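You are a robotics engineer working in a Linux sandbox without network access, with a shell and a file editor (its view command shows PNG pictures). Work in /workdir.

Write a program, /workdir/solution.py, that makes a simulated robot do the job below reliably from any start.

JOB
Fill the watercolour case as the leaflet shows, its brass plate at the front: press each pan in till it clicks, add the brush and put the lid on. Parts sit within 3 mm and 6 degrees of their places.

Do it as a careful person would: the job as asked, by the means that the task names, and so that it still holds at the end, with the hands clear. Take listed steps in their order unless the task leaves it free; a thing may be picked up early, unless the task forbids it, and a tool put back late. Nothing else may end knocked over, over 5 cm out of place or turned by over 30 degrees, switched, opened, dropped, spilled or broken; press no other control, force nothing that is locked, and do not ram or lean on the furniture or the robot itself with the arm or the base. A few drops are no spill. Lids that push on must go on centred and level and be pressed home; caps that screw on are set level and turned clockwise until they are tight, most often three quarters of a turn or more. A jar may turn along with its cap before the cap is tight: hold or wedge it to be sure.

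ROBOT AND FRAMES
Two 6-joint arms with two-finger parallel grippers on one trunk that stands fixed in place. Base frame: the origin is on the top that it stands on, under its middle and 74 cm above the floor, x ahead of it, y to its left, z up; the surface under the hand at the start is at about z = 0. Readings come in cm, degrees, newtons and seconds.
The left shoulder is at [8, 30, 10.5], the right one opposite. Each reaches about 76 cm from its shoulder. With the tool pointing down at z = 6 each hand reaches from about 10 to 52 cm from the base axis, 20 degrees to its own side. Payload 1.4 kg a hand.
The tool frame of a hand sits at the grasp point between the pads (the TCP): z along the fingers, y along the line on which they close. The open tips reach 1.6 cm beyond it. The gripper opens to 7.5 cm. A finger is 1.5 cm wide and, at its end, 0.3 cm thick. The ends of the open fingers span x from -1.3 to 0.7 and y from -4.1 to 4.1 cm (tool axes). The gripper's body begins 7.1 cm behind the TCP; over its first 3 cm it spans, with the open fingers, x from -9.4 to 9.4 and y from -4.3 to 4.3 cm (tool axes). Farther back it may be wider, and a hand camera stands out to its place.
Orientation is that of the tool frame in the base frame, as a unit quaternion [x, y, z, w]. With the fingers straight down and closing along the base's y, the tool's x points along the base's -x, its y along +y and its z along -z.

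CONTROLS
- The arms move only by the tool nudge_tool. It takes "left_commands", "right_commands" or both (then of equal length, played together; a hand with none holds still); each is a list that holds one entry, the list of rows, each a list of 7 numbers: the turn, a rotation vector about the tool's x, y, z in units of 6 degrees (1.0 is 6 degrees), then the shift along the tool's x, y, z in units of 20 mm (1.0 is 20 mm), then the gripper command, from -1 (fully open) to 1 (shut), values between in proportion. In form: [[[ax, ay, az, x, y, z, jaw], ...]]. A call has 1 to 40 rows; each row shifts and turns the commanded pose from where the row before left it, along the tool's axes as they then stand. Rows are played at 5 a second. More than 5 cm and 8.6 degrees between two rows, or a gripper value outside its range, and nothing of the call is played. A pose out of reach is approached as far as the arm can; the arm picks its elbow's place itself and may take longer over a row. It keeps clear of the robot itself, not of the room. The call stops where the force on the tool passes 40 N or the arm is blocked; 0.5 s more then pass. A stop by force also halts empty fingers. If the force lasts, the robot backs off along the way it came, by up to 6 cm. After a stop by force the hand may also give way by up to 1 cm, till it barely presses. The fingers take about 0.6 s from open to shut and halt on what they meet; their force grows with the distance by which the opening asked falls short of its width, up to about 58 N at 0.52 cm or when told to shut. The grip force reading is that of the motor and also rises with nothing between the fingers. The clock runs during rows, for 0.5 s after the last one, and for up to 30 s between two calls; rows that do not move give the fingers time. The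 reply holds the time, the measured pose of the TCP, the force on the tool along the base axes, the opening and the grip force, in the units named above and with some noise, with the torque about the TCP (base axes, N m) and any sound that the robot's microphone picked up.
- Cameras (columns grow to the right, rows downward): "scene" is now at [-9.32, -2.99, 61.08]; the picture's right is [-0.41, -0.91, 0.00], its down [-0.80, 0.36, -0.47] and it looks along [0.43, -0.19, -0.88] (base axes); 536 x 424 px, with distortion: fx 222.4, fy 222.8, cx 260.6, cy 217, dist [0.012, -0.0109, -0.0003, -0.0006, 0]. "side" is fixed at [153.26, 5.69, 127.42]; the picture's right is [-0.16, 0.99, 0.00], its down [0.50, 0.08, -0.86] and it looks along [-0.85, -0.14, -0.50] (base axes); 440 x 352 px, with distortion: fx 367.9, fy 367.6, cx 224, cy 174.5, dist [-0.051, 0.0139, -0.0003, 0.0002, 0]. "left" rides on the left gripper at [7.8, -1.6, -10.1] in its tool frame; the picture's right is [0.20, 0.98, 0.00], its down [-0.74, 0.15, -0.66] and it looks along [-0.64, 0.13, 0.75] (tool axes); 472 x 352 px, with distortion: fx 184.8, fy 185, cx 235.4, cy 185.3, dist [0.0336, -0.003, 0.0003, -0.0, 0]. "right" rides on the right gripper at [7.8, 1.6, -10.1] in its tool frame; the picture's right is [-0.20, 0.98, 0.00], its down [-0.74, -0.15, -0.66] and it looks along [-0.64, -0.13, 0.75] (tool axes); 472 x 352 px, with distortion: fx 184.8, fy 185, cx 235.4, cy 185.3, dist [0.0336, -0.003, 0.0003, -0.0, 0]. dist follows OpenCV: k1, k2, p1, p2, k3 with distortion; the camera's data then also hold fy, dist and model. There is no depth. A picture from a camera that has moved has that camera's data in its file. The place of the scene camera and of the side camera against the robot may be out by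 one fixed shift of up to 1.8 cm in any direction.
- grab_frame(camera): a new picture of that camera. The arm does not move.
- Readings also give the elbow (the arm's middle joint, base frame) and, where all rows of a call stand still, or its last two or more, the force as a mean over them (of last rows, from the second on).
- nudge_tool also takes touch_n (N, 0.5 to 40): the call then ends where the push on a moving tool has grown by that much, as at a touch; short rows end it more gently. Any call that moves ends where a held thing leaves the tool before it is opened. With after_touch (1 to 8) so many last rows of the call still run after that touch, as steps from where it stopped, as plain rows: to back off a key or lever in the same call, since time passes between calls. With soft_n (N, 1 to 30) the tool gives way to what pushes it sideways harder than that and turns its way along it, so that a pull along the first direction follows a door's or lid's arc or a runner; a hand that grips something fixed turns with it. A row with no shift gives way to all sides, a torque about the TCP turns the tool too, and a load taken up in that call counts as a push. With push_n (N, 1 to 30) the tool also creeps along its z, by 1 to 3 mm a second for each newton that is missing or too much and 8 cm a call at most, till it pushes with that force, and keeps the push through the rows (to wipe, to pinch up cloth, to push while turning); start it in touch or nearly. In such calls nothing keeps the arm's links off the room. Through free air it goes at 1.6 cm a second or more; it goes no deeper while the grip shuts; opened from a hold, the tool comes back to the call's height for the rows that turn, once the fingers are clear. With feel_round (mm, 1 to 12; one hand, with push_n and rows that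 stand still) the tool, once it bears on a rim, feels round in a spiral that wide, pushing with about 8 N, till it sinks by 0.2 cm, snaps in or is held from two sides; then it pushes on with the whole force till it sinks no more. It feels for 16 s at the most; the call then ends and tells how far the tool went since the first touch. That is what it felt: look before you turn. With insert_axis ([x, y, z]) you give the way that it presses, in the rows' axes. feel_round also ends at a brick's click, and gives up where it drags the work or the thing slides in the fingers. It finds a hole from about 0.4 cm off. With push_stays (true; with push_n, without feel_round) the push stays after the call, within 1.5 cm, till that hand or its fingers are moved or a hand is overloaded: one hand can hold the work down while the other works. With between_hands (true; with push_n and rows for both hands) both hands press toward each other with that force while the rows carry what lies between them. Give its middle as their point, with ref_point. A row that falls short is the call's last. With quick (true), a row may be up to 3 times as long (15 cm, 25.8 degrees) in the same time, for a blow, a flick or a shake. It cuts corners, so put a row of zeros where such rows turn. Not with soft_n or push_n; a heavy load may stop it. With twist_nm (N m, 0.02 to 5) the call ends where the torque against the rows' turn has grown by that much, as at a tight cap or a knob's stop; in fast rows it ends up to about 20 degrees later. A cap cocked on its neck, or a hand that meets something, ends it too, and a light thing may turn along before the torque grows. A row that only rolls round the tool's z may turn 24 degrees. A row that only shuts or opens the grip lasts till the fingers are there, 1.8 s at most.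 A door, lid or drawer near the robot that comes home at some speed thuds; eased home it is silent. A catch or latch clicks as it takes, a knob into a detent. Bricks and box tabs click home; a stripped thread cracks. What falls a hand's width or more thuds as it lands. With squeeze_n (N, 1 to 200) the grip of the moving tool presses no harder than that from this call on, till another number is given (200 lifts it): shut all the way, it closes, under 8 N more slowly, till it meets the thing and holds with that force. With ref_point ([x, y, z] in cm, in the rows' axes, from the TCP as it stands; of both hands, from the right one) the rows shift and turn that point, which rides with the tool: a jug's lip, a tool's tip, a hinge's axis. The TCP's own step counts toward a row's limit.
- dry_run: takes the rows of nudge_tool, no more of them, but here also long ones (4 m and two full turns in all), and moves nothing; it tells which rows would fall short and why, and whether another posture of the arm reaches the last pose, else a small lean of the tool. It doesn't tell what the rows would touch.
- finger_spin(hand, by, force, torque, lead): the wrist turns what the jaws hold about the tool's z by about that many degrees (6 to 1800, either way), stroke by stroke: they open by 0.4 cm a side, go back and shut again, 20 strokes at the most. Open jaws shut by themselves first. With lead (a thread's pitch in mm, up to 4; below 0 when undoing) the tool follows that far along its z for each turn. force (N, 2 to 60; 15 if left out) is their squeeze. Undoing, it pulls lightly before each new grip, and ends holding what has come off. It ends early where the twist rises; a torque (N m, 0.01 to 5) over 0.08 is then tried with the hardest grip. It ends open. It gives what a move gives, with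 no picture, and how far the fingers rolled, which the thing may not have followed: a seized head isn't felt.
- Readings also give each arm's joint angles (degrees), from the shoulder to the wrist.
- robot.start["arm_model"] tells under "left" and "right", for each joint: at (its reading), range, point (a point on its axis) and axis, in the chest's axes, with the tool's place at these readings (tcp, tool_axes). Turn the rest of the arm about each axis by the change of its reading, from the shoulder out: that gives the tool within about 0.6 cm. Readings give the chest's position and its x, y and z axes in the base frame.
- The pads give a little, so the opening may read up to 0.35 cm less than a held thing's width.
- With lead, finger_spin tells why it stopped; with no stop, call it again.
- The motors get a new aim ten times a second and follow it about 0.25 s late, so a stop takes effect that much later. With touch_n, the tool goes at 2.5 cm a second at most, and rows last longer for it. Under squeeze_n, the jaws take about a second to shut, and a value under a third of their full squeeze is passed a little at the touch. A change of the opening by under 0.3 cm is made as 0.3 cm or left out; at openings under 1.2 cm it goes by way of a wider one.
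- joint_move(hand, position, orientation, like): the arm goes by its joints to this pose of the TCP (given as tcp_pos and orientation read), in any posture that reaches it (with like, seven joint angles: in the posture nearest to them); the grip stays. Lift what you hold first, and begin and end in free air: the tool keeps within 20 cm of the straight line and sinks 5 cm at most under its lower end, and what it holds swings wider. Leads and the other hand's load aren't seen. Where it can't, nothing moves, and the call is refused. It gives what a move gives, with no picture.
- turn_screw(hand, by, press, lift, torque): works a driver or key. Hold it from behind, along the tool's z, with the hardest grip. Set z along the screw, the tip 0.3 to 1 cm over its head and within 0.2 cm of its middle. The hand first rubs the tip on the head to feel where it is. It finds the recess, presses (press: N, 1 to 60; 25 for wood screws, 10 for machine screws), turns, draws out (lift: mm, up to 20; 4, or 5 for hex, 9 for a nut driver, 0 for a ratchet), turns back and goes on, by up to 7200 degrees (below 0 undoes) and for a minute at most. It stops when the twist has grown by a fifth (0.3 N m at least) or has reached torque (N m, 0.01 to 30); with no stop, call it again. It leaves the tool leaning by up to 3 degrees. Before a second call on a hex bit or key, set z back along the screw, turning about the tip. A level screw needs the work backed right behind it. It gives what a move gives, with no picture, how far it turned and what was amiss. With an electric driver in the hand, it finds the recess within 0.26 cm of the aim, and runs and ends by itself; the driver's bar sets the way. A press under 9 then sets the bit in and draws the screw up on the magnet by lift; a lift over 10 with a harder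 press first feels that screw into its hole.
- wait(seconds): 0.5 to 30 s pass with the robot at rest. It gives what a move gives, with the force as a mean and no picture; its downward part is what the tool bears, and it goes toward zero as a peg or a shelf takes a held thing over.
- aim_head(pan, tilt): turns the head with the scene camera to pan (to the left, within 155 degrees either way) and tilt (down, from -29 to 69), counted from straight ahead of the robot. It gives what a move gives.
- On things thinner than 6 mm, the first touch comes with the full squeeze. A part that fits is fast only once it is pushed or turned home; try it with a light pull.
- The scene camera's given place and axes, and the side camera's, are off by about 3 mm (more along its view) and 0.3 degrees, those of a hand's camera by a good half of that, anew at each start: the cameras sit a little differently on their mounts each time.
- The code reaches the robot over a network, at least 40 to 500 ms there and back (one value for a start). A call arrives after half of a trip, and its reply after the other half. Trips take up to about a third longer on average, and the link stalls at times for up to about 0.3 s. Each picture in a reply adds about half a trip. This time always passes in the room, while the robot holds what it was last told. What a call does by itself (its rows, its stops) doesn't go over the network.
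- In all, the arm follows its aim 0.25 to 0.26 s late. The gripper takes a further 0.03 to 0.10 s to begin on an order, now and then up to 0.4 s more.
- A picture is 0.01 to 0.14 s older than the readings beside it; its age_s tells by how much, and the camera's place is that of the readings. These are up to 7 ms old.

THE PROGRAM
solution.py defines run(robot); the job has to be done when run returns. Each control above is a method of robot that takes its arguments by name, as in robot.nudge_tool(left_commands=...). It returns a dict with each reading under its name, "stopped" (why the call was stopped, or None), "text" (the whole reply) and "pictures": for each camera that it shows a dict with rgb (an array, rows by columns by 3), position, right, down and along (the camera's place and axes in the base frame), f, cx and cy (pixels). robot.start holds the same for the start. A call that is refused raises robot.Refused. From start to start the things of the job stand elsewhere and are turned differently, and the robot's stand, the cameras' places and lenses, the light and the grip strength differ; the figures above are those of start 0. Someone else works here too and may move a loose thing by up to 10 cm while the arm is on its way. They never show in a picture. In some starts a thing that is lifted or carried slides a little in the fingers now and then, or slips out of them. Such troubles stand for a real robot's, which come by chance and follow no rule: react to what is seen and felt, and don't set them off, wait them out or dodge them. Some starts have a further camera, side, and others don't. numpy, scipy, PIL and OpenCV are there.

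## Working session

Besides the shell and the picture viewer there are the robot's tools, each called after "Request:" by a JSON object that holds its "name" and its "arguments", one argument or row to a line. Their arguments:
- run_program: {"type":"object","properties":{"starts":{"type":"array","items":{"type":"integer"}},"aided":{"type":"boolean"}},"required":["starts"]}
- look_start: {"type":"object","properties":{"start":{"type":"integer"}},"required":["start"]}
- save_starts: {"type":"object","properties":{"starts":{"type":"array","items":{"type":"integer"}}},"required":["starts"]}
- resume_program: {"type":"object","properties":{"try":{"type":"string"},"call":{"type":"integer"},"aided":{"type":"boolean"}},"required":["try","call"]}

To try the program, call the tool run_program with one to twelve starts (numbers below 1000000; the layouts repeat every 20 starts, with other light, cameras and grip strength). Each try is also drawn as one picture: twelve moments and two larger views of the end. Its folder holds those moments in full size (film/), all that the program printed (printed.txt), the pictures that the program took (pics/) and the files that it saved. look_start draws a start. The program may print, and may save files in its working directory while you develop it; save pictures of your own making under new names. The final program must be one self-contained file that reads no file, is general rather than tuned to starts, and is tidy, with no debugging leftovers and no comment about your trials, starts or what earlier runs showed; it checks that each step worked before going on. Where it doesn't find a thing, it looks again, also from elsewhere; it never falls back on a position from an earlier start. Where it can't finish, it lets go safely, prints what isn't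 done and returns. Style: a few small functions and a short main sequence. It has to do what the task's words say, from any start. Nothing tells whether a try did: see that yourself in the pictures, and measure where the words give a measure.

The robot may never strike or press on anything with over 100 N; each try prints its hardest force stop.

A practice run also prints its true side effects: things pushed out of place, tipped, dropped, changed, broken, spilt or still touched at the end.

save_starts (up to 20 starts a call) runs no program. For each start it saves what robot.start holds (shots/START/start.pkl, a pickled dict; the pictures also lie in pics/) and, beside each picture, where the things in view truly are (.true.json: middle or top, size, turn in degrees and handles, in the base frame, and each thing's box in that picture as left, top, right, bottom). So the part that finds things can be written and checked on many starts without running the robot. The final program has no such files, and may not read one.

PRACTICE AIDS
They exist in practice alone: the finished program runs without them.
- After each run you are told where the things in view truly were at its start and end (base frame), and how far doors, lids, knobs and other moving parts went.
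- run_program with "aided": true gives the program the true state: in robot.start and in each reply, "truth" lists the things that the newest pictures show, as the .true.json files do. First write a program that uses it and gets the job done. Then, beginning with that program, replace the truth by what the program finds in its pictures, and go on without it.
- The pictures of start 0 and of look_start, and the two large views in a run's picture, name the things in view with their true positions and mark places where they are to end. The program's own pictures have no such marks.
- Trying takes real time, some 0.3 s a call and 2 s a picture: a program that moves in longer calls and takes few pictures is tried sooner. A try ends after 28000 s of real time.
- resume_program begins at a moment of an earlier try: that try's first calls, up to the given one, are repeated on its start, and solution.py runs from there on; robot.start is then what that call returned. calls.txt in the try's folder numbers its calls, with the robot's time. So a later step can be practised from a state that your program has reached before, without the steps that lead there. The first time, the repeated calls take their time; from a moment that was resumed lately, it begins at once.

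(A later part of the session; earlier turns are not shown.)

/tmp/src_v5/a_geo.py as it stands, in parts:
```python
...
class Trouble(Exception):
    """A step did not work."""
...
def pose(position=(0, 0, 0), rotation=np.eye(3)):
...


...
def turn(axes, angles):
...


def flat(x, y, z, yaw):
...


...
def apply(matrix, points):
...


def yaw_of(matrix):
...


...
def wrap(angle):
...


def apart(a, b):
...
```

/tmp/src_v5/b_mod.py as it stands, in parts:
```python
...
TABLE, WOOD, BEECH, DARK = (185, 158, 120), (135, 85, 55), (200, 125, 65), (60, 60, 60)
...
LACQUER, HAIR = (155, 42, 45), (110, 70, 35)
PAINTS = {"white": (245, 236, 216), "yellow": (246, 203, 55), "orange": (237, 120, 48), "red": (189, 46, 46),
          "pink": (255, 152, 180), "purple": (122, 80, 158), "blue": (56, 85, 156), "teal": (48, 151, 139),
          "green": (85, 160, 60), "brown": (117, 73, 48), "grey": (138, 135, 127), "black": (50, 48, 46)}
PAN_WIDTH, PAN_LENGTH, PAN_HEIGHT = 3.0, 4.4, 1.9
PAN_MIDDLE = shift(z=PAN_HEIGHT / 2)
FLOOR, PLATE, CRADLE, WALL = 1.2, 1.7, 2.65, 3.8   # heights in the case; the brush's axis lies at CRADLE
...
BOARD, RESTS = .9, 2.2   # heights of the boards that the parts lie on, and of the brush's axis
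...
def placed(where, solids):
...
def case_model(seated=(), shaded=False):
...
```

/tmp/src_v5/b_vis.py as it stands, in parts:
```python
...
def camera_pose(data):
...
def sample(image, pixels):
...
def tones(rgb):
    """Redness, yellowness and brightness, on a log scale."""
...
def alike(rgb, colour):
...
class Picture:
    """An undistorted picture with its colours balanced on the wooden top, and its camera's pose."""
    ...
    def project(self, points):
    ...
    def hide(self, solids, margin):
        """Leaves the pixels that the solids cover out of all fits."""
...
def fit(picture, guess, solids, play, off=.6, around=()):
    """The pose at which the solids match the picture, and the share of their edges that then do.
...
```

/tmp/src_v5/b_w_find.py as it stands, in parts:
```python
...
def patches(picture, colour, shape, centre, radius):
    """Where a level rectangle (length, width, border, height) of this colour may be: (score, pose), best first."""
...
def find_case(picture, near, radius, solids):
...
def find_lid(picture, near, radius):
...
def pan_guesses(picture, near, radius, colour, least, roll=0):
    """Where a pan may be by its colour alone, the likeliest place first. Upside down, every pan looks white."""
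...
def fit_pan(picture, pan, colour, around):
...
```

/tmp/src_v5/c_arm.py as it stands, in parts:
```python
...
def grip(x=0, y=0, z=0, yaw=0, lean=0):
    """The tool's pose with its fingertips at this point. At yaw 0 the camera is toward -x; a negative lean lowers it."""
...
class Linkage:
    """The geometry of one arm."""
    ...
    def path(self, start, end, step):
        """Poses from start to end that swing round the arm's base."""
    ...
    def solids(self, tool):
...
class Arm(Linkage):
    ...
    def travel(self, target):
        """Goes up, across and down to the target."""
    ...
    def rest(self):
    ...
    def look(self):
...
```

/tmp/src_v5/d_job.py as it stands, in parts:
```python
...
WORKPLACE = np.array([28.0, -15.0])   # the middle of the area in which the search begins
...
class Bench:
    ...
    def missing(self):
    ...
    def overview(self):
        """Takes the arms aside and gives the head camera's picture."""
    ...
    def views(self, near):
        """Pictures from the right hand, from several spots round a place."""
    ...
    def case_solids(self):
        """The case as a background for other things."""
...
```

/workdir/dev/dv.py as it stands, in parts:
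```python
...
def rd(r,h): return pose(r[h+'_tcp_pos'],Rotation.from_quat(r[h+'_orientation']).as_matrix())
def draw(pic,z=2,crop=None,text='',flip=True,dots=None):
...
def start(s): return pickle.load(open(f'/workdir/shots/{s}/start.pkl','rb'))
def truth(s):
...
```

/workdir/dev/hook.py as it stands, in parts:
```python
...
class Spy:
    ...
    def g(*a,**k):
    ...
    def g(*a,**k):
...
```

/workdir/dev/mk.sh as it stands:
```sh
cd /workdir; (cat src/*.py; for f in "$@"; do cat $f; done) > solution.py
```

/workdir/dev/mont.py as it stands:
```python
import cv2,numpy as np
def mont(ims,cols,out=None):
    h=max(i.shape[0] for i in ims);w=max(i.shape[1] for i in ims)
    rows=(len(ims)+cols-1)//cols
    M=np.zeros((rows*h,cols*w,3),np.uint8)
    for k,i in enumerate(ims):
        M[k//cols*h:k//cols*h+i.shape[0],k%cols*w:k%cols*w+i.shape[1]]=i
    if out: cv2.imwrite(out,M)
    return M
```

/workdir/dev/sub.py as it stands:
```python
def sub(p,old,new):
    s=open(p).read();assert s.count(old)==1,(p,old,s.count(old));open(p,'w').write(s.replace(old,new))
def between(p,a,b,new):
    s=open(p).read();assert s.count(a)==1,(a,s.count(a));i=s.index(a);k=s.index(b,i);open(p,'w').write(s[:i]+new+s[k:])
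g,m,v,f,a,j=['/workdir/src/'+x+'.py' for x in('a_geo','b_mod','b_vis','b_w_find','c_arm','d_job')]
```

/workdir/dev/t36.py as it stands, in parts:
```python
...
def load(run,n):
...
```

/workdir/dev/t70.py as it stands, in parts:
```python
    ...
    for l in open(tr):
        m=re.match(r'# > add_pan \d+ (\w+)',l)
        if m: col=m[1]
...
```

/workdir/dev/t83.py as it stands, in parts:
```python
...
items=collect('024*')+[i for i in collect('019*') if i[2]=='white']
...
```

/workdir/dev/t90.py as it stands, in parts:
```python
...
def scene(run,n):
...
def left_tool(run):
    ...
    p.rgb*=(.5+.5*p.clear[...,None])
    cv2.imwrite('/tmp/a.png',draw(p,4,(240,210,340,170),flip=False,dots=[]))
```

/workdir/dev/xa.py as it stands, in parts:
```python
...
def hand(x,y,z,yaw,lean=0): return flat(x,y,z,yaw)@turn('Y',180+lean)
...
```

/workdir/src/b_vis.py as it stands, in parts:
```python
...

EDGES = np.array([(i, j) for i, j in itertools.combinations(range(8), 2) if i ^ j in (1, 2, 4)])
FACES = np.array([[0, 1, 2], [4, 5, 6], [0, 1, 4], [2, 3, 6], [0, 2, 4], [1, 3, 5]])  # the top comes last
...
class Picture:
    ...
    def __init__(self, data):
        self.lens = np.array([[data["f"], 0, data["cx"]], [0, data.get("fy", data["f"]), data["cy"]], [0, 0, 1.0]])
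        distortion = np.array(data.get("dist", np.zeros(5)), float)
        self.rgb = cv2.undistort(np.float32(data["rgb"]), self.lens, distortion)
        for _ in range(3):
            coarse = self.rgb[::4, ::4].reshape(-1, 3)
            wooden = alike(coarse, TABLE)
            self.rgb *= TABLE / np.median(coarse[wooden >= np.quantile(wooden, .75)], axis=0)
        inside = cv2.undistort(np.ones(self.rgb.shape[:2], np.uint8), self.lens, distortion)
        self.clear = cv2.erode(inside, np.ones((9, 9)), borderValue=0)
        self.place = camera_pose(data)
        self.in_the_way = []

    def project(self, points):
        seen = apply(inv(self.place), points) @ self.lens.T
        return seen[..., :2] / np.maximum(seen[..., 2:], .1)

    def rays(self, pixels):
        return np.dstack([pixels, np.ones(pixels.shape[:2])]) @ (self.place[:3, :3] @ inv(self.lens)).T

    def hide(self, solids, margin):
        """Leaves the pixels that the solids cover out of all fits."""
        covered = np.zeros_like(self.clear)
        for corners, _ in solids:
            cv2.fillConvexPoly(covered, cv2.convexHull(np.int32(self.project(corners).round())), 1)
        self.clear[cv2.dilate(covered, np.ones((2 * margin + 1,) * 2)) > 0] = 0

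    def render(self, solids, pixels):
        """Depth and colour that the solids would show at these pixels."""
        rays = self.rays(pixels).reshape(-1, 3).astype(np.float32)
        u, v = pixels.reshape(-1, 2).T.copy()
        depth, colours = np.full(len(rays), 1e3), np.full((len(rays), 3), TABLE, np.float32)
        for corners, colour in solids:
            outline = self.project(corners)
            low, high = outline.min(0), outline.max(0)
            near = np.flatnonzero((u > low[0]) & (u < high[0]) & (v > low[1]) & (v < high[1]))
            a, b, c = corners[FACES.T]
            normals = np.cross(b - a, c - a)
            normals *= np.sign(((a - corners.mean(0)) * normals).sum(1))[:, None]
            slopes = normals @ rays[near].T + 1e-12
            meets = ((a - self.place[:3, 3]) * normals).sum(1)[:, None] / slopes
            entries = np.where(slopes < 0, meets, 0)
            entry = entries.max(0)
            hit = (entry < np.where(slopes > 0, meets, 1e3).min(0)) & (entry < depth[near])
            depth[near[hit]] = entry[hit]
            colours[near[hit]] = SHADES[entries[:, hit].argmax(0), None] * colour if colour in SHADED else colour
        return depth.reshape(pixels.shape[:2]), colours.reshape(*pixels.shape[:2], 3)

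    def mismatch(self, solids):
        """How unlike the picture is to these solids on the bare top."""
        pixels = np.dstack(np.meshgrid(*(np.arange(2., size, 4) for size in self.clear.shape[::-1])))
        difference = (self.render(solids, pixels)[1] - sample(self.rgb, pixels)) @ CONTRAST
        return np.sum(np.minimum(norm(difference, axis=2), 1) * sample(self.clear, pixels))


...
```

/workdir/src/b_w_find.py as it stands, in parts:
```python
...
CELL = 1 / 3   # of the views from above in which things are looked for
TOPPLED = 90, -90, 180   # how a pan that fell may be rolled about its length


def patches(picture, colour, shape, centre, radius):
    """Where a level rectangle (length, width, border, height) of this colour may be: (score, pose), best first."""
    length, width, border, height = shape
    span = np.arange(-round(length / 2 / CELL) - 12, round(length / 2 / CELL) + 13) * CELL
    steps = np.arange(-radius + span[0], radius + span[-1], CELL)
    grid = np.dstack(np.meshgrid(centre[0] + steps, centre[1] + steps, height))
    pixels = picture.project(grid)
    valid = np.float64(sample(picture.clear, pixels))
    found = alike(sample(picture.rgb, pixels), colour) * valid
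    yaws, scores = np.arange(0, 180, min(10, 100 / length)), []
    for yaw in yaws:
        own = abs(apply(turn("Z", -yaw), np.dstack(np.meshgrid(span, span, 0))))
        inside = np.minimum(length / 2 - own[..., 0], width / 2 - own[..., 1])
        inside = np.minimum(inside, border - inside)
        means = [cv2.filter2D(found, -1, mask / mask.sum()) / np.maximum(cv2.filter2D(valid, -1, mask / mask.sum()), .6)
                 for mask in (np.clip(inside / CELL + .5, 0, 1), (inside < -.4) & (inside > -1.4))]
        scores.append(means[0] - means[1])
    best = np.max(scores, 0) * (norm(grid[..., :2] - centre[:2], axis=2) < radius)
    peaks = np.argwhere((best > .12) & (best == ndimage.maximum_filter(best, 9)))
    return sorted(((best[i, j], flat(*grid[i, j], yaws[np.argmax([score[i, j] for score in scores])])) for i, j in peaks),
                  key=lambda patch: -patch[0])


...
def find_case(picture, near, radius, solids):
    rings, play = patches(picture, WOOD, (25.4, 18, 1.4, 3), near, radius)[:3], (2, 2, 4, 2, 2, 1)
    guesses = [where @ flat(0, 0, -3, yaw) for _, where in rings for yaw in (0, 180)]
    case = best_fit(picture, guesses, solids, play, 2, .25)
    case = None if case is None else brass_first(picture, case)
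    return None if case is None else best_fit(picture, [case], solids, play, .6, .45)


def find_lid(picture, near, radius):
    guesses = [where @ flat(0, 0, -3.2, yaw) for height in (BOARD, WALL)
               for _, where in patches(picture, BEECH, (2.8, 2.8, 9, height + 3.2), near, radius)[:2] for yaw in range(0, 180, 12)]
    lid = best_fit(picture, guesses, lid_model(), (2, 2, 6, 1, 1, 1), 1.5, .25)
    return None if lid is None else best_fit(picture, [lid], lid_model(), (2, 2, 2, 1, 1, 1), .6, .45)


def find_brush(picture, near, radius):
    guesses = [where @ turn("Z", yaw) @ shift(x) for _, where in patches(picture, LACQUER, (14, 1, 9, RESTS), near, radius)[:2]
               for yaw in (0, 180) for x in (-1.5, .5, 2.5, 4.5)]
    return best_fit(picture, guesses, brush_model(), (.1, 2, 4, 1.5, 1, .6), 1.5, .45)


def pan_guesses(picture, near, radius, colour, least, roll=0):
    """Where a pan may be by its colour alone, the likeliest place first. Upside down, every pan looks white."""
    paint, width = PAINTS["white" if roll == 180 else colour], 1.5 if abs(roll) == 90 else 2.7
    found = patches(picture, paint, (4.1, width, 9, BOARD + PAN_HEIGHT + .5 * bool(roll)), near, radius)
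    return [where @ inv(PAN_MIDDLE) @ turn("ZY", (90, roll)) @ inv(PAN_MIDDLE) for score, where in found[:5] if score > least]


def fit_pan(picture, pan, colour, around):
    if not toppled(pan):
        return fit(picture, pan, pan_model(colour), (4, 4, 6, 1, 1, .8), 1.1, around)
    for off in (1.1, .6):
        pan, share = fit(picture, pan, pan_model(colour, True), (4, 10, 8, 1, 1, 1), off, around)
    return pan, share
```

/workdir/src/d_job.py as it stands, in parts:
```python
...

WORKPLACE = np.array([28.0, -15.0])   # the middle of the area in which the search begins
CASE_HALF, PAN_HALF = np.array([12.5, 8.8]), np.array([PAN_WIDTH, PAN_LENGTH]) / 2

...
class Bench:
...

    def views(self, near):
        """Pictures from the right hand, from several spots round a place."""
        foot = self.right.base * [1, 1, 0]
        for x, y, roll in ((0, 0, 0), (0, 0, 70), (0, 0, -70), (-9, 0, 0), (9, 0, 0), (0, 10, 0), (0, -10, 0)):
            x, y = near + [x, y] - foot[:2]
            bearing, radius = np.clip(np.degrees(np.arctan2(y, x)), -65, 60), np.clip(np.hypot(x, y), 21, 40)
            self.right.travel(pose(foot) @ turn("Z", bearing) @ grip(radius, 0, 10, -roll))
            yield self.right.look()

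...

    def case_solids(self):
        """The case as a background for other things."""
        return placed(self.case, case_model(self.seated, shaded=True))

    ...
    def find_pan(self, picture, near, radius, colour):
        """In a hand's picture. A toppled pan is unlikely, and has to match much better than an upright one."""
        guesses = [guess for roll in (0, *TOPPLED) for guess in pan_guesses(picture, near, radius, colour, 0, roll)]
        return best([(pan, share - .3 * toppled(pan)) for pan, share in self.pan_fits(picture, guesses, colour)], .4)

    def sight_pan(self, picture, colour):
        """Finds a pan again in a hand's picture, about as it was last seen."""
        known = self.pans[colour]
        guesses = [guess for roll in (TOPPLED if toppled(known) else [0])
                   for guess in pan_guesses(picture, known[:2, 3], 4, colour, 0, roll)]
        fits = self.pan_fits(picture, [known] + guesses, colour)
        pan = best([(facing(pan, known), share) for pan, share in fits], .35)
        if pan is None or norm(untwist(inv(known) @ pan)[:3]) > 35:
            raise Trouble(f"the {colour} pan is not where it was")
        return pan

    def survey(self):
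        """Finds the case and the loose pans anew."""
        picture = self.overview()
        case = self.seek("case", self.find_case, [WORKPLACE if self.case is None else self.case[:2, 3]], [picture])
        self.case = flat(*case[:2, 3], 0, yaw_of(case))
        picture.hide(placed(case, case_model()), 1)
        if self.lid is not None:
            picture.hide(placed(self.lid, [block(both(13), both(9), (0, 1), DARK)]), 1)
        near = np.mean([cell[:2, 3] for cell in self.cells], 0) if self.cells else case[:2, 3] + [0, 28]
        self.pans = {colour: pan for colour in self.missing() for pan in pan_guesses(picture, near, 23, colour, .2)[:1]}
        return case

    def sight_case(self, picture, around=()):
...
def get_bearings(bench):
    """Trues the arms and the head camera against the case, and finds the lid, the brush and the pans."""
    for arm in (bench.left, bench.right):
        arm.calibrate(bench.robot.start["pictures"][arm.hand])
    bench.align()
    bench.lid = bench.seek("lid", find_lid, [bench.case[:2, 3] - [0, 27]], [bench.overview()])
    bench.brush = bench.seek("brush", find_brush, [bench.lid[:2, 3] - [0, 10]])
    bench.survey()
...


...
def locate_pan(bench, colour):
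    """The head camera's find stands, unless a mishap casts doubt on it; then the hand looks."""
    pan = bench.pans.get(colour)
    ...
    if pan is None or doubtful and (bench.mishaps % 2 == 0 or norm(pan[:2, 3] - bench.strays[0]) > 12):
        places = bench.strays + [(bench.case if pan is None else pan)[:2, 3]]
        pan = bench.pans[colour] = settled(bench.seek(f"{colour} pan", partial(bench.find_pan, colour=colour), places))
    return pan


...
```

```bash
cd /workdir && cat > dev/t94.py <<'E'
# head camera: pans, case, lid over saved starts and synthetic exposures
from t90 import *
L,R=Linkage('left'),Linkage('right')
def expose(d,k):
    return {**d,'rgb':np.uint8(np.clip(np.float32(d['rgb'])*k+.5,0,254))}
def table_level(data):
    p=Picture(data);px=p.project(np.dstack(np.meshgrid(np.arange(8,48,1.),np.arange(-50,35,1.),0)));v=sample(p.clear,px)>0
    return np.median(sample(cv2.undistort(np.float32(data['rgb']),p.lens,np.array(data['dist'])),px)[v],axis=0)[0]
if __name__=='__main__':
  S=sorted(map(int,os.listdir('shots')))
  for level_ in map(int,sys.argv[1:]):
    bad=[];n=0
    for s in S:
        st=start(s);d=st['pictures']['scene'];t=truth(s)
        if level_: d=expose(d,level_/table_level(d))
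        p=Picture(d);p.hide(L.solids(rd(st,'left')),0);c=t['watercolour case']
        case=find_case(p,np.array([28.,-15]),24,case_model())
        tc=flat(*c['centre'][:2],0,c['yaw'])
        if case is None or apart(case,tc)>3 or abs(wrap(yaw_of(case)-c['yaw']))>5: bad.append((s,'case'));case=tc
        p.hide(placed(case,case_model()),1);near=case[:2,3]+[0,28]
        pans=find_pans(p,near,list(PAINTS)) if 'find_pans' in globals() else {c:x for c in PAINTS for x in pan_guesses(p,near,23,c,.2)[:1]}
        for k in PAINTS:
            x=t[k+' watercolour pan']
            if k not in pans: bad.append((s,k,'none'))
            elif norm(pans[k][:2,3]-x['centre'][:2])>3: bad.append((s,k,'wrong'))
            elif abs(wrap(2*(yaw_of(pans[k])-x['yaw']))/2)>25: bad.append((s,k,'yaw'))
    print(level_,len(bad),' '.join(':'.join(map(str,b)) for b in bad[:25]),flush=True)
E
(time python3 dev/t94.py 0 60 > /tmp/o1.txt) 2>&1 | grep real & python3 dev/t94.py 235 260 > /tmp/o2.txt; wait; cat /tmp/o1.txt /tmp/o2.txt
```

```text
real	8m12.601s
0 5 2:orange:yaw 22:orange:yaw 118:orange:none 118:red:none 203:yellow:none
60 7 2:orange:yaw 22:orange:yaw 118:orange:none 203:yellow:none 206:white:none 206:grey:none 206:black:none
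235 161 0:pink:none 2:orange:yaw 2:pink:none 3:pink:none 4:pink:none 5:white:wrong 5:pink:none 6:white:wrong 6:pink:none 7:pink:none 8:white:wrong 8:pink:none 9:pink:none 10:white:wrong 10:orange:none 10:red:none 10:pink:none 10:teal:none 10:brown:none 10:grey:wrong 10:black:none 11:pink:none 12:case 12:white:wrong 12:pink:none
260 416 0:white:wrong 0:yellow:none 0:orange:none 0:red:none 0:pink:none 0:purple:none 0:teal:none 0:green:none 0:brown:none 0:grey:wrong 0:black:none 1:pink:none 2:orange:yaw 2:pink:none 3:white:wrong 3:yellow:none 3:orange:none 3:pink:none 3:purple:none 3:green:none 3:grey:wrong 3:black:none 4:pink:none 5:pink:none 6:pink:none
```

```bash
cd /workdir && python3 - <<'E'
import sys;sys.path.insert(0,'dev')
from sub import *
between(v,'''        self.rgb = cv2.undistort(np.float32(data["rgb"]), self.lens, distortion)''','''    def project(self''','''        self.place = camera_pose(data)
        self.in_the_way = []
        self.rgb = cv2.undistort(np.float32(data["rgb"]), self.lens, distortion)
        inside = cv2.undistort(np.ones(self.rgb.shape[:2], np.uint8), self.lens, distortion)
        self.clear = cv2.erode(inside, np.ones((9, 9)), borderValue=0)
        gain = self.balance()
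        self.rgb *= gain
        self.ceiling = 254 * gain   # anything brighter is overexposed and looks like this

    def grid(self):
        return np.dstack(np.meshgrid(*(np.arange(2., size, 4) for size in self.clear.shape[::-1])))

    def balance(self):
        """The factors that give the top its usual colour. It is among the brightest things in the work area."""
        rays = self.rays(self.grid())
        ground = self.place[:2, 3] + rays[..., :2] * self.place[2, 3] / np.maximum(-rays[..., 2:], .01)
        colours = sample(self.rgb, self.grid())[norm(ground - WORKPLACE, axis=2) < 45]
        gain = TABLE[0] / np.quantile(colours[:, 0], .8)
        for _ in range(3):
            wooden = alike(colours * gain, TABLE)
            gain = TABLE / np.median(colours[wooden >= np.quantile(wooden, .75)], axis=0)
        return gain

''')
sub(v,'''        pixels = np.dstack(np.meshgrid(*(np.arange(2., size, 4) for size in self.clear.shape[::-1])))
''','''        pixels = self.grid()
''')
sub(v,'''colours.reshape(*pixels.shape[:2], 3)''','''np.minimum(colours, self.ceiling).reshape(*pixels.shape[:2], 3)''')
sub(v,'''EDGES = np.array([(i, j)''','''WORKPLACE = np.array([28.0, -15.0])   # the middle of the area in front of the robot in which things are sought
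EDGES = np.array([(i, j)''')
sub(j,'''WORKPLACE = np.array([28.0, -15.0])   # the middle of the area in which the search begins
''','')
sub(f,'''alike(sample(picture.rgb, pixels), colour) * valid''','''alike(sample(picture.rgb, pixels), np.minimum(colour, picture.ceiling)) * valid''')
between(f,'def pan_guesses(','def fit_pan(','''def pan_guesses(picture, near, radius, colour, roll=0):
    """Where a pan may be by its colour alone: (score, pose), best first. Upside down, every pan looks white."""
    paint, width = PAINTS["white" if roll == 180 else colour], 1.5 if abs(roll) == 90 else 2.7
    found = patches(picture, paint, (4.1, width, 9, BOARD + PAN_HEIGHT + .5 * bool(roll)), near, radius)
    return [(score, where @ inv(PAN_MIDDLE) @ turn("ZY", (90, roll)) @ inv(PAN_MIDDLE)) for score, where in found[:5]]


def find_pans(picture, near, radius, colours):
    """Gives each colour its likeliest place, unless another colour suits that place better."""
    found = [(score, colour, pan) for colour in colours for score, pan in pan_guesses(picture, near, radius, colour)]
    pans = {}
    for score, colour, pan in sorted(found, key=lambda guess: -guess[0]):
        if score > .2 and colour not in pans and all(apart(pan, other) > 2 for other in pans.values()):
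            pans[colour] = pan
    return pans


''')
sub(j,'for guess in pan_guesses(picture, near, radius, colour, 0, roll)]','for _, guess in pan_guesses(picture, near, radius, colour, roll)]')
sub(j,'for guess in pan_guesses(picture, known[:2, 3], 4, colour, 0, roll)]','for _, guess in pan_guesses(picture, known[:2, 3], 4, colour, roll)]')
sub(j,'{colour: pan for colour in self.missing() for pan in pan_guesses(picture, near, 23, colour, .2)[:1]}','find_pans(picture, near, 23, self.missing())')
sub('dev/t94.py','find_pans(p,near,list(PAINTS))','find_pans(p,near,23,list(PAINTS))')
E
export OMP_NUM_THREADS=1 OPENBLAS_NUM_THREADS=1
(time python3 dev/t94.py 0 60 > /tmp/o1.txt) 2>&1 | grep real & python3 dev/t94.py 235 260 > /tmp/o2.txt; wait; cat /tmp/o1.txt /tmp/o2.txt
```

```text
real	7m13.863s
0 4 2:orange:yaw 22:orange:yaw 118:orange:none 203:yellow:none
60 5 2:orange:yaw 22:orange:yaw 118:orange:none 203:yellow:none 203:grey:wrong
235 11 2:orange:yaw 12:case 18:orange:none 22:orange:yaw 32:case 118:orange:none 203:yellow:none 210:orange:yaw 212:case 232:case 252:case
260 23 2:orange:yaw 12:case 15:pink:none 17:pink:none 18:orange:none 21:pink:none 22:orange:yaw 23:pink:none 24:pink:none 32:case 38:orange:none 118:orange:none 118:red:none 203:yellow:none 210:orange:yaw 212:case 223:pink:none 226:pink:none 232:case 233:pink:none 252:case 253:pink:none 257:pink:none
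```

```bash
cd /workdir && grep -n "ceiling\|def find_pans\|def balance" src/*.py | cut -c1-140 && cat > dev/t95.py <<'E'
from t94 import *
ims=[]
for s,k,lv in ((2,'orange',0),(118,'orange',0),(203,'yellow',0),(18,'orange',235),(15,'pink',260),(12,'case',235)):
    st=start(s);d=st['pictures']['scene'];t=truth(s)
    if lv: d=expose(d,lv/table_level(d))
    p=Picture(d);p.hide(L.solids(rd(st,'left')),0)
    x=t[k+' watercolour pan' if k!='case' else 'watercolour case'];c=np.array(x['centre'])
    px=p.project(c+[0,0,.9])
    if k!='case': print(s,k,x['yaw'],'ceil',p.ceiling,'rgb',sample(p.rgb,px[None,None])[0,0],[(round(a,2),b[:2,3]-c[:2],round(yaw_of(b))) for a,b in pan_guesses(p,c[:2],6,k)])
    else: print([(round(a,2),b[:2,3]-c[:2]) for a,b in patches(p,WOOD,(25.4,18,1.4,3),WORKPLACE,24)[:4]])
    p.rgb*=(.5+.5*p.clear[...,None])
    ims.append(draw(p,4 if k!='case' else 2,(*px,100,70) if k!='case' else (*px,200,140),f'{s} {k}',flip=False,dots=[]))
mont(ims,3,'/tmp/a.png')
E
python3 dev/t95.py
```

```text
src/b_vis.py:45:        self.ceiling = 254 * gain   # anything brighter is overexposed and looks like this
src/b_vis.py:50:    def balance(self):
src/b_vis.py:94:        return depth.reshape(pixels.shape[:2]), np.minimum(colours, self.ceiling).reshape(*pixels.shape[:2], 3)
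src/b_w_find.py:15:    found = alike(sample(picture.rgb, pixels), np.minimum(colour, picture.ceiling)) * valid
src/b_w_find.py:76:def find_pans(picture, near, radius, colours):
2 orange -88.0 ceil [319.66 321.75 301.5 ] rgb [220.9  118.96  61.88] [(np.float64(0.52), array([2.  , 1.33]), 160)]
118 orange -88.0 ceil [191.89 190.28 190.5 ] rgb [188.7  144.78  90.2 ] [(np.float64(0.2), array([0.33, 1.  ]), 100)]
203 yellow -90.0 ceil [221.65 229.17 227.5 ] rgb [210.23 196.22  89.45] []
18 orange -88.0 ceil [194.8  195.82 197.21] rgb [194.8  170.23 128.3 ] [(np.float64(0.18), array([-1.  ,  1.33]), 100)]
15 pink -89.0 ceil [186.79 187.55 182.81] rgb [186.79 174.59 182.81] [(np.float64(0.19), array([-1.67, -0.33]), 90)]
[(np.float64(0.38), array([-1.13,  1.23])), (np.float64(0.24), array([-4.47,  0.57])), (np.float64(0.23), array([1.53, 1.57])), (np.float64(0.23), array([4.2, 1.9]))]
```

View /tmp/a.png

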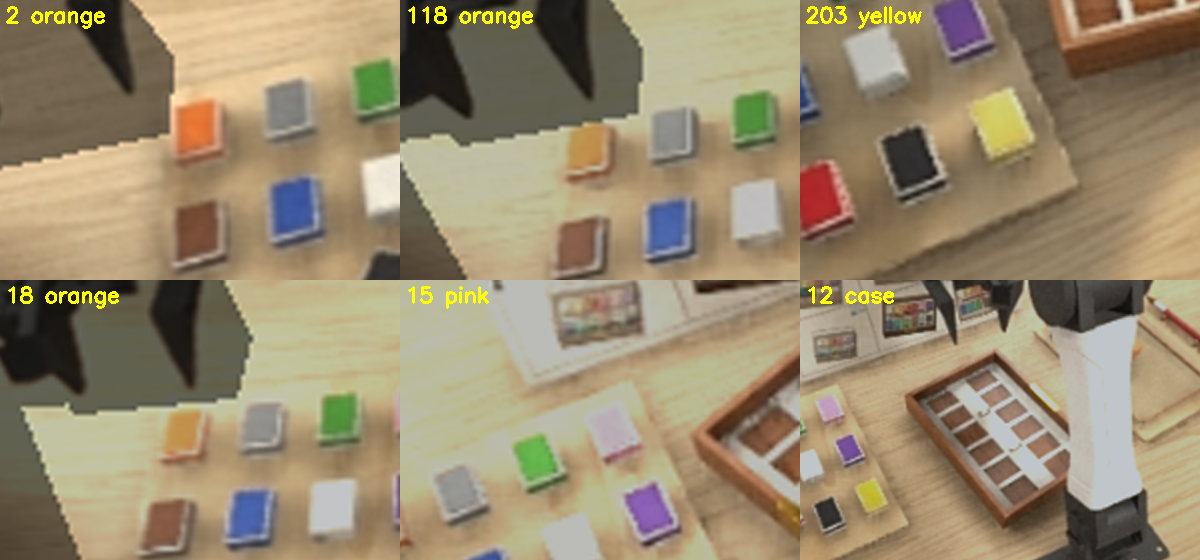

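```bash
cd /workdir && python3 - <<'E'
import sys;sys.path.insert(0,'dev')
from sub import *
sub(f,'''def patches(picture, colour, shape, centre, radius):
    """Where a level rectangle (length, width, border, height) of this colour may be: (score, pose), best first."""''','''def patches(picture, colours, shape, centre, radius):
    """Where a level rectangle (length, width, border, height) in these colours may be: (score, pose), best first."""''')
sub(f,'''    found = alike(sample(picture.rgb, pixels), np.minimum(colour, picture.ceiling)) * valid
''','''    found = np.max([alike(sample(picture.rgb, pixels), np.minimum(colour, picture.ceiling)) for colour in colours], 0) * valid
''')
sub(f,'patches(picture, WOOD,','patches(picture, [WOOD],')
sub(f,'patches(picture, BEECH,','patches(picture, [BEECH],')
sub(f,'patches(picture, LACQUER,','patches(picture, [LACQUER],')
sub(f,'''    paint, width = PAINTS["white" if roll == 180 else colour], 1.5 if abs(roll) == 90 else 2.7
    found = patches(picture, paint,''','''    paint, width = np.array(PAINTS["white" if roll == 180 else colour]), 1.5 if abs(roll) == 90 else 2.7
    sheen = paint + SHEEN * (paint.max() - paint)
    found = patches(picture, [paint, sheen],''')
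sub(f,'''TOPPLED = 90''','''SHEEN = .2     # by how much paint may look paler where it mirrors the light
TOPPLED = 90''')
E
cat > dev/t96.py <<'E'
from t94 import *
import dv
S=sorted(map(int,os.listdir('shots')))
level_=int(sys.argv[1]);P=[]
for s in S:
    st=start(s);d=st['pictures']['scene'];t=truth(s)
    if level_: d=expose(d,level_/table_level(d))
    p=Picture(d);p.hide(L.solids(rd(st,'left')),0);c=t['watercolour case'];case=flat(*c['centre'][:2],0,c['yaw'])
    p.hide(placed(case,case_model()),3);P.append((s,p,case,t))
for sh in map(float,sys.argv[2:]):
    dv.SHEEN=sh;bad=[];low=[]
    for s,p,case,t in P:
        near=case[:2,3]+[0,28];got={c:pan_guesses(p,near,23,c) for c in PAINTS}
        pg=dv.pan_guesses;dv.pan_guesses=lambda p,n,r,c:got[c];pans=find_pans(p,near,23,list(PAINTS));dv.pan_guesses=pg
        for k in PAINTS:
            x=t[k+' watercolour pan']
            if k not in pans: bad.append((s,k,'none'))
            elif norm(pans[k][:2,3]-x['centre'][:2])>3: bad.append((s,k,'wrong'))
            else:
                if abs(wrap(2*(yaw_of(pans[k])-x['yaw']))/2)>25: bad.append((s,k,'yaw'))
                low.append((round(float([a for a,b in got[k] if b is pans[k]][0]),2),s,k))
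    print(level_,sh,len(bad),' '.join(':'.join(map(str,b)) for b in bad[:16]),'| low',' '.join(':'.join(map(str,b)) for b in sorted(low)[:5]),flush=True)
E
export OMP_NUM_THREADS=1 OPENBLAS_NUM_THREADS=1
timeout 560 python3 dev/t96.py 0 .15 .25 > /tmp/o1.txt & timeout 560 python3 dev/t96.py 245 .15 .25 > /tmp/o2.txt; wait; cat /tmp/o1.txt /tmp/o2.txt
```

```text
0 0.15 0  | low 0.42:203:brown 0.43:110:black 0.44:213:brown 0.46:203:yellow 0.49:219:teal
0 0.25 0  | low 0.35:203:brown 0.36:213:brown 0.39:217:brown 0.43:110:black 0.43:118:orange
245 0.15 1 203:yellow:none | low 0.37:16:orange 0.42:17:pink 0.45:110:black 0.45:219:black 0.45:219:brown
245 0.25 19 1:orange:yaw 2:orange:yaw 3:orange:yaw 6:orange:wrong 14:orange:wrong 16:orange:wrong 29:orange:wrong 34:orange:wrong 38:orange:wrong 201:orange:yaw 209:orange:wrong 214:orange:wrong 218:orange:wrong 219:brown:wrong 226:orange:wrong 234:orange:wrong | low 0.3:219:orange 0.34:238:orange 0.35:36:orange 0.36:216:orange 0.38:9:orange
```

```bash
cd /workdir && export OMP_NUM_THREADS=1 OPENBLAS_NUM_THREADS=1
(timeout 280 python3 dev/t96.py 0 .12; timeout 280 python3 dev/t96.py 60 .14) > /tmp/o1.txt & timeout 560 python3 dev/t96.py 260 .12 .15 > /tmp/o2.txt; wait; cat /tmp/o1.txt /tmp/o2.txt
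```

```text
0 0.12 0  | low 0.36:203:yellow 0.43:110:black 0.44:203:brown 0.46:213:brown 0.48:219:teal
60 0.14 0  | low 0.22:118:orange 0.36:203:yellow 0.39:110:black 0.42:203:brown 0.43:213:brown
260 0.12 3 17:pink:none 22:orange:yaw 203:yellow:none | low 0.26:233:pink 0.27:16:orange 0.3:219:black 0.3:253:pink 0.34:219:grey
260 0.15 2 203:yellow:none 219:brown:wrong | low 0.21:17:pink 0.27:16:orange 0.3:219:black 0.31:233:pink 0.34:219:grey
```

```bash
cd /workdir && python3 - <<'E'
import sys;sys.path.insert(0,'dev')
from sub import *
sub(f,'SHEEN = .2     #','SHEEN = .14    #')
between(j,'    def views(self, near):','    def case_solids(self):','''    def views(self, arm, near):
        """Pictures from a hand, from several spots round a place."""
        (self.left if arm is self.right else self.right).rest()
        foot = arm.base * [1, 1, 0]
        for x, y, roll in ((0, 0, 0), (0, 0, 70), (0, 0, -70), (-9, 0, 0), (9, 0, 0), (0, 10, 0), (0, -10, 0)):
            x, y = near + [x, y] - foot[:2]
            bearing, radius = np.clip(np.degrees(np.arctan2(y, x)), -60, 60), np.clip(np.hypot(x, y), 21, 40)
            arm.travel(pose(foot) @ turn("Z", bearing) @ grip(radius, 0, 10, -roll))
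            yield arm.look()

    def seek(self, name, find, places, pictures=()):
        """Looks for a thing round each of the places, first in the given pictures and then with a hand."""
        for near in places:
            arm = self.left if near[1] > 15 else self.right
            for picture in itertools.chain(pictures, self.views(arm, near)):
                found = find(picture, near, 24)
                if found is not None:
                    return found
        raise Trouble(f"the {name} was not found")

''')
sub(j,'''        """In a hand's picture. A toppled pan is unlikely, and has to match much better than an upright one."""
        guesses = [guess for roll in (0, *TOPPLED) for _, guess in pan_guesses(picture, near, radius, colour, roll)]
''','''        """In a hand's picture. A toppled pan is only sought where one fell, and has to match much better."""
        areas = [(near, radius, 0)] + [(stray, 12, roll) for stray in self.strays for roll in TOPPLED]
        guesses = [guess for *area, roll in areas for _, guess in pan_guesses(picture, *area, colour, roll)]
''')
sub(j,'''        near = np.mean([cell[:2, 3] for cell in self.cells], 0) if self.cells else case[:2, 3] + [0, 28]
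        self.pans = find_pans(picture, near, 23, self.missing())
        return case
''','''        self.pans = find_pans(picture, self.board(), 23, self.missing())
        return case

    def board(self):
        """The middle of the pans' board, which lies to the left of the case."""
        return np.mean([cell[:2, 3] for cell in self.cells], 0) if self.cells else self.case[:2, 3] + [0, 28]
''')
sub(j,'''        places = bench.strays + [(bench.case if pan is None else pan)[:2, 3]]
''','''        places = bench.strays + ([bench.board(), bench.case[:2, 3]] if pan is None else [pan[:2, 3]])
''')
sub(j,'''    """The head camera's find stands, unless a mishap casts doubt on it; then the hand looks."""''','''    """The head camera's find stands, unless a mishap casts doubt on it; then a hand looks."""''')
sub(j,'''    bench.lid = bench.seek("lid", find_lid, [bench.case[:2, 3] - [0, 27]], [bench.overview()])
''','''    picture = bench.overview()
    picture.hide(bench.case_solids(), 1)
    bench.lid = bench.seek("lid", find_lid, [bench.case[:2, 3] - [0, 27]], [picture])
''')
E
cat > dev/t97.py <<'E'
# head camera: case and lid in the runs' pictures with the arms aside, at several exposures
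from t94 import *
import glob
runs={}
for run in sorted(glob.glob('runs/*')):
    sc=sorted(glob.glob(run+'/pics/*_scene.png'))
    if len(sc)>3 and int(run[5:8])>=12 and os.path.exists(run+'/trace.txt') and 'get_bearings' in open(run+'/trace.txt').readline(): runs[int(run.split('start')[1])]=(run,sc[1].split('/')[-1][:-10])
for level_ in map(int,sys.argv[1:]):
    bad=[]
    for s,(run,n) in sorted(runs.items()):
        d=scene(run,n);t=truth(s%20)
        if level_: d=expose(d,level_/table_level(d))
        p=Picture(d);p.hide(L.solids(left_tool(run))+R.solids(grip(25.7,-52,9,-20)),0);c=t['watercolour case'];l=t['clear case lid']
        case=find_case(p,WORKPLACE,24,case_model());tc=flat(*c['centre'][:2],0,c['yaw'])
        if case is None or apart(case,tc)>3 or abs(wrap(yaw_of(case)-c['yaw']))>5: bad.append((s,'case','none' if case is None else 'wrong'));case=tc
        p.hide(placed(case,case_model()),1);lid=find_lid(p,case[:2,3]-[0,27],24)
        if lid is None: bad.append((s,'lid','none'))
        elif norm(lid[:2,3]-l['centre'][:2])>3 or abs(wrap(2*(yaw_of(lid)-l['yaw']))/2)>8: bad.append((s,'lid','wrong',lid[:2,3].round(1)-l['centre'][:2],round(yaw_of(lid)-l['yaw'])))
    print(level_,len(runs),' '.join(':'.join(map(str,b)) for b in bad),flush=True)
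E
export OMP_NUM_THREADS=1 OPENBLAS_NUM_THREADS=1
timeout 570 python3 dev/t97.py 0 > /tmp/o1.txt & timeout 570 python3 dev/t97.py 245 > /tmp/o2.txt; wait; cat /tmp/o1.txt /tmp/o2.txt; cat dev/t36.py | head -20
```

```text
0 50 1:lid:none 4:lid:wrong:[-3.6  4. ]:-182 12:lid:none 14:lid:none 16:lid:none 40:lid:wrong:[-2.5  2.4]:-182 41:lid:none 43:lid:wrong:[-3.7  4.3]:-183 45:lid:none 48:lid:none 49:lid:none 52:lid:none 54:lid:none 56:lid:none 101:lid:none 102:lid:wrong:[-2.8  3.8]:177 105:lid:none 107:lid:wrong:[-2.2  2.6]:-182 108:lid:wrong:[-1.9  4.7]:-179 109:lid:none 112:lid:none 114:lid:none 116:lid:none
245 50 0:lid:wrong:[-2.7  2.1]:-182 1:lid:none 2:lid:wrong:[-3.5  4.4]:180 4:lid:wrong:[-3.9  4.3]:-182 10:lid:wrong:[-3.7  3.8]:179 12:case:none 12:lid:none 14:lid:none 16:lid:none 18:lid:wrong:[-2.3  3.4]:-183 40:case:none 40:lid:wrong:[-2.6  2.5]:-182 41:lid:none 42:lid:wrong:[-5.   5.6]:180 43:lid:wrong:[-4.2  4.6]:-182 45:lid:none 46:lid:wrong:[-1.4  4.9]:179 47:lid:wrong:[-2.3  3.3]:-182 48:lid:none 49:lid:none 50:lid:wrong:[-3.9  4.3]:179 51:lid:wrong:[-4.5  5.7]:181 52:lid:none 53:lid:wrong:[-4.   4.8]:-179 54:lid:none 56:lid:none 58:lid:wrong:[-2.1  4.2]:-183 59:lid:wrong:[-3.4  3.7]:179 100:lid:wrong:[-3.5  4.1]:-182 101:lid:none 102:lid:wrong:[-3.  4.]:177 104:lid:wrong:[-2.4  3.6]:-182 105:lid:none 106:lid:wrong:[-3.5  3. ]:178 107:lid:wrong:[-2.2  2.6]:-182 109:lid:none 110:lid:wrong:[-2.3  2.3]:179 111:lid:wrong:[-3.   4.6]:181 112:case:none 112:lid:none 113:lid:wrong:[-2.9  2.9]:177 114:lid:none 115:lid:wrong:[-3.4  4.7]:181 116:lid:none 117:lid:wrong:[-3.8  1.8]:180 119:lid:wrong:[-2.   3.5]:179
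from dv import *
def load(run,n):
    d=pickle.load(open(f'/workdir/runs/{run}/log/{n}.pkl','rb'));p=Picture(d['data']);p.place=d['place'];p.in_the_way=placed(d['tool'],finger_model(d['width']));p.clear[250:]=0;p.hide(p.in_the_way,2);return p,d
if __name__=='__main__':
  ims=[]
  for n in (23,30,37,53):
    p,d=load('015_start4',n);ims.append(draw(p,1.5,text=str(n),dots=[]))
  cv2.imwrite('/tmp/a.png',np.vstack([np.hstack(ims[:2]),np.hstack(ims[2:])]))
```

```bash
cd /workdir && python3 - <<'E'
import sys;sys.path.insert(0,'dev')
from sub import *
sub(j,'''    picture = bench.overview()
    picture.hide(bench.case_solids(), 1)
    bench.lid = bench.seek("lid", find_lid, [bench.case[:2, 3] - [0, 27]], [picture])
''','''    bench.lid = bench.seek("lid", find_lid, [bench.case[:2, 3] - [0, 27]])
''')
E
cat > dev/t98.py <<'E'
from t94 import *
import glob,re
out=[];none=0
for run in sorted(glob.glob('runs/02[2-7]*')):
    s=int(run.split('start')[1]);l=truth(s%20)['clear case lid'];prev=''
    if not os.path.exists(run+'/trace.txt'): continue
    for line in open(run+'/trace.txt'):
        if '> add_pan' in line: break
        if 'find_lid' in line and '# look' in prev:
            if 'None' in line: out.append(f'{s}:none')
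            else:
                x=list(map(float,re.findall(r'-?[\d.]+',line)));out.append(f"{s}:{norm(np.array(x[:2])-l['centre'][:2]):.1f}/{wrap(2*(x[3]-l['yaw']))/2:.0f}")
        prev=line
print(*out)
for run in ('runs/024_start40','runs/027_start112'):
    s=int(run.split('start')[1]);d=scene(run,'002');d=expose(d,245/table_level(d));p=Picture(d);p.hide(L.solids(left_tool(run))+R.solids(grip(25.7,-52,9,-20)),0)
    c=truth(s%20)['watercolour case'];print(c['centre'],c['yaw'],p.ceiling)
    for sc,w in patches(p,[WOOD],(25.4,18,1.4,3),WORKPLACE,24)[:3]:
        for y in(0,180):
            T,q=fit(p,w@flat(0,0,-3,y),case_model(),(2,2,4,2,2,1),2);T2,q2=fit(p,T,case_model(),(2,2,4,2,2,1),.6)
            strip=np.dstack(np.meshgrid(np.linspace(-2,2,9),[-8.3,-8.6],WALL));px=p.project(apply(T,strip))
            print(round(sc,2),T[:3,3],round(yaw_of(T)),round(q,2),round(q2,2),np.median(tones(sample(p.rgb,px))@[-1,1,0]*sample(p.clear,px)).round(2))
E
python3 dev/t98.py
```

```text
48:0.5/-2 49:0.4/0 49:0.4/0 52:1.3/2 54:0.2/-4 101:2.0/-0 41:2.0/-0 108:0.5/-2 109:0.4/0 112:1.3/1 114:0.2/-4 116:0.2/-4
[27.8, -17.2, 1.9] -4.0 [189.86 187.36 181.99]
0.27 [ 28.77 -18.05   0.05] 175 0.88 0.88 -0.03
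0.27 [ 28.77 -18.05   0.05] -5 0.88 0.88 0.01
0.15 [ 24.72 -20.33   0.29] 85 0.17 0.18 -0.03
0.15 [ 24.72 -20.33   0.29] -95 0.17 0.18 -0.04
0.15 [ 25.12 -17.78  -0.09] 175 0.57 0.57 -0.02
0.15 [ 25.12 -17.78  -0.09] -5 0.57 0.57 -0.01
[28.8, -27.9, 1.9] 10.0 [191.53 186.19 179.91]
0.47 [ 28.4  -27.29  -0.32] 10 0.83 0.83 0.01
0.47 [ 28.4  -27.29  -0.32] -170 0.83 0.83 -0.04
0.38 [ 24.59 -27.87  -0.11] 10 0.69 0.68 0.03
0.38 [ 24.59 -27.87  -0.11] -170 0.69 0.68 -0.03
0.38 [ 20.84 -28.53  -0.12] 10 0.66 0.65 -0.02
0.38 [ 20.84 -28.53  -0.12] -170 0.66 0.65 -0.04
```

```bash
cd /workdir && cat > dev/t99.py <<'E'
from t94 import *
import glob,random
def old(data):
    c=np.float32(data['rgb'])[::4,::4].reshape(-1,3);g=np.ones(3)
    for _ in range(3):
        w=alike(c*g,TABLE);g=g*TABLE/np.median((c*g)[w>=np.quantile(w,.75)],axis=0)
    return g
rows=[]
for run in sorted(glob.glob('runs/02[457]*')):
    G=[]
    for f in sorted(glob.glob(run+'/log/*.pkl'),key=lambda f:int(f.split('/')[-1][:-4]))[::2]:
        d=pickle.load(open(f,'rb'))
        if d['data']['position'][1]>12 and d['tool'][1,3]>12 and False: continue
        G.append((f,old(d['data']),Picture(d['data']).ceiling/254,Picture(expose(d['data'],1.55)).ceiling/254*1.55))
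    o,n,b=(np.array([g[k] for g in G]) for k in (1,2,3))
    r=np.log(n/o);rb=np.log(b/n);k=abs(r).max(1).argmax()
    print(run[5:],len(G),'new/old mean',r.mean().round(3),'max',abs(r).max().round(2),G[k][0].split('/')[-1],'| cast sd old %.3f new %.3f'%(np.log(o[:,0]/o[:,2]).std(),np.log(n[:,0]/n[:,2]).std()),'| bright',abs(rb).max().round(2))
E
python3 dev/t99.py
```

```text
024_start100 57 new/old mean 0.019 max 0.12 537.pkl | cast sd old 0.019 new 0.019 | bright 0.14
024_start101 48 new/old mean 0.002 max 0.11 341.pkl | cast sd old 0.023 new 0.025 | bright 0.3
024_start102 54 new/old mean -0.036 max 0.27 372.pkl | cast sd old 0.046 new 0.021 | bright 0.37
024_start103 47 new/old mean 0.012 max 0.13 439.pkl | cast sd old 0.025 new 0.017 | bright 0.16
024_start40 51 new/old mean 0.006 max 0.14 458.pkl | cast sd old 0.037 new 0.036 | bright 0.25
024_start41 50 new/old mean -0.033 max 0.14 325.pkl | cast sd old 0.022 new 0.025 | bright 0.61
024_start55 46 new/old mean -0.013 max 0.14 254.pkl | cast sd old 0.044 new 0.041 | bright 0.57
024_start59 51 new/old mean 0.005 max 0.1 4.pkl | cast sd old 0.028 new 0.025 | bright 0.23
025_start104 51 new/old mean -0.005 max 0.21 429.pkl | cast sd old 0.021 new 0.019 | bright 0.4
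025_start105 48 new/old mean 0.002 max 0.12 183.pkl | cast sd old 0.025 new 0.026 | bright 0.31
025_start106 46 new/old mean 0.001 max 0.23 253.pkl | cast sd old 0.038 new 0.029 | bright 0.26
025_start107 53 new/old mean -0.012 max 0.13 11.pkl | cast sd old 0.020 new 0.021 | bright 0.35
025_start108 48 new/old mean 0.012 max 0.13 247.pkl | cast sd old 0.032 new 0.033 | bright 0.24
025_start109 49 new/old mean 0.019 max 0.12 169.pkl | cast sd old 0.020 new 0.024 | bright 0.17
025_start110 52 new/old mean 0.009 max 0.08 483.pkl | cast sd old 0.025 new 0.021 | bright 0.18
025_start111 55 new/old mean 0.004 max 0.22 241.pkl | cast sd old 0.056 new 0.023 | bright 0.34
027_start112 48 new/old mean -0.024 max 0.28 333.pkl | cast sd old 0.027 new 0.030 | bright 0.39
027_start113 48 new/old mean 0.002 max 0.12 429.pkl | cast sd old 0.020 new 0.025 | bright 0.24
027_start114 46 new/old mean 0.011 max 0.19 436.pkl | cast sd old 0.047 new 0.033 | bright 0.16
027_start115 48 new/old mean 0.001 max 0.19 4.pkl | cast sd old 0.034 new 0.033 | bright 0.25
027_start116 48 new/old mean 0.011 max 0.1 109.pkl | cast sd old 0.044 new 0.036 | bright 0.18
027_start117 49 new/old mean -0.014 max 0.15 88.pkl | cast sd old 0.053 new 0.052 | bright 0.44
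027_start118 12 new/old mean 0.007 max 0.19 23.pkl | cast sd old 0.076 new 0.073 | bright 0.37
027_start119 48 new/old mean 0.005 max 0.16 439.pkl | cast sd old 0.019 new 0.018 | bright 0.23
```

```bash
cd /workdir && sh dev/mk.sh dev/hook.py && python3 -c "import ast;ast.parse(open('solution.py').read())"
```

```text
(no output)
```

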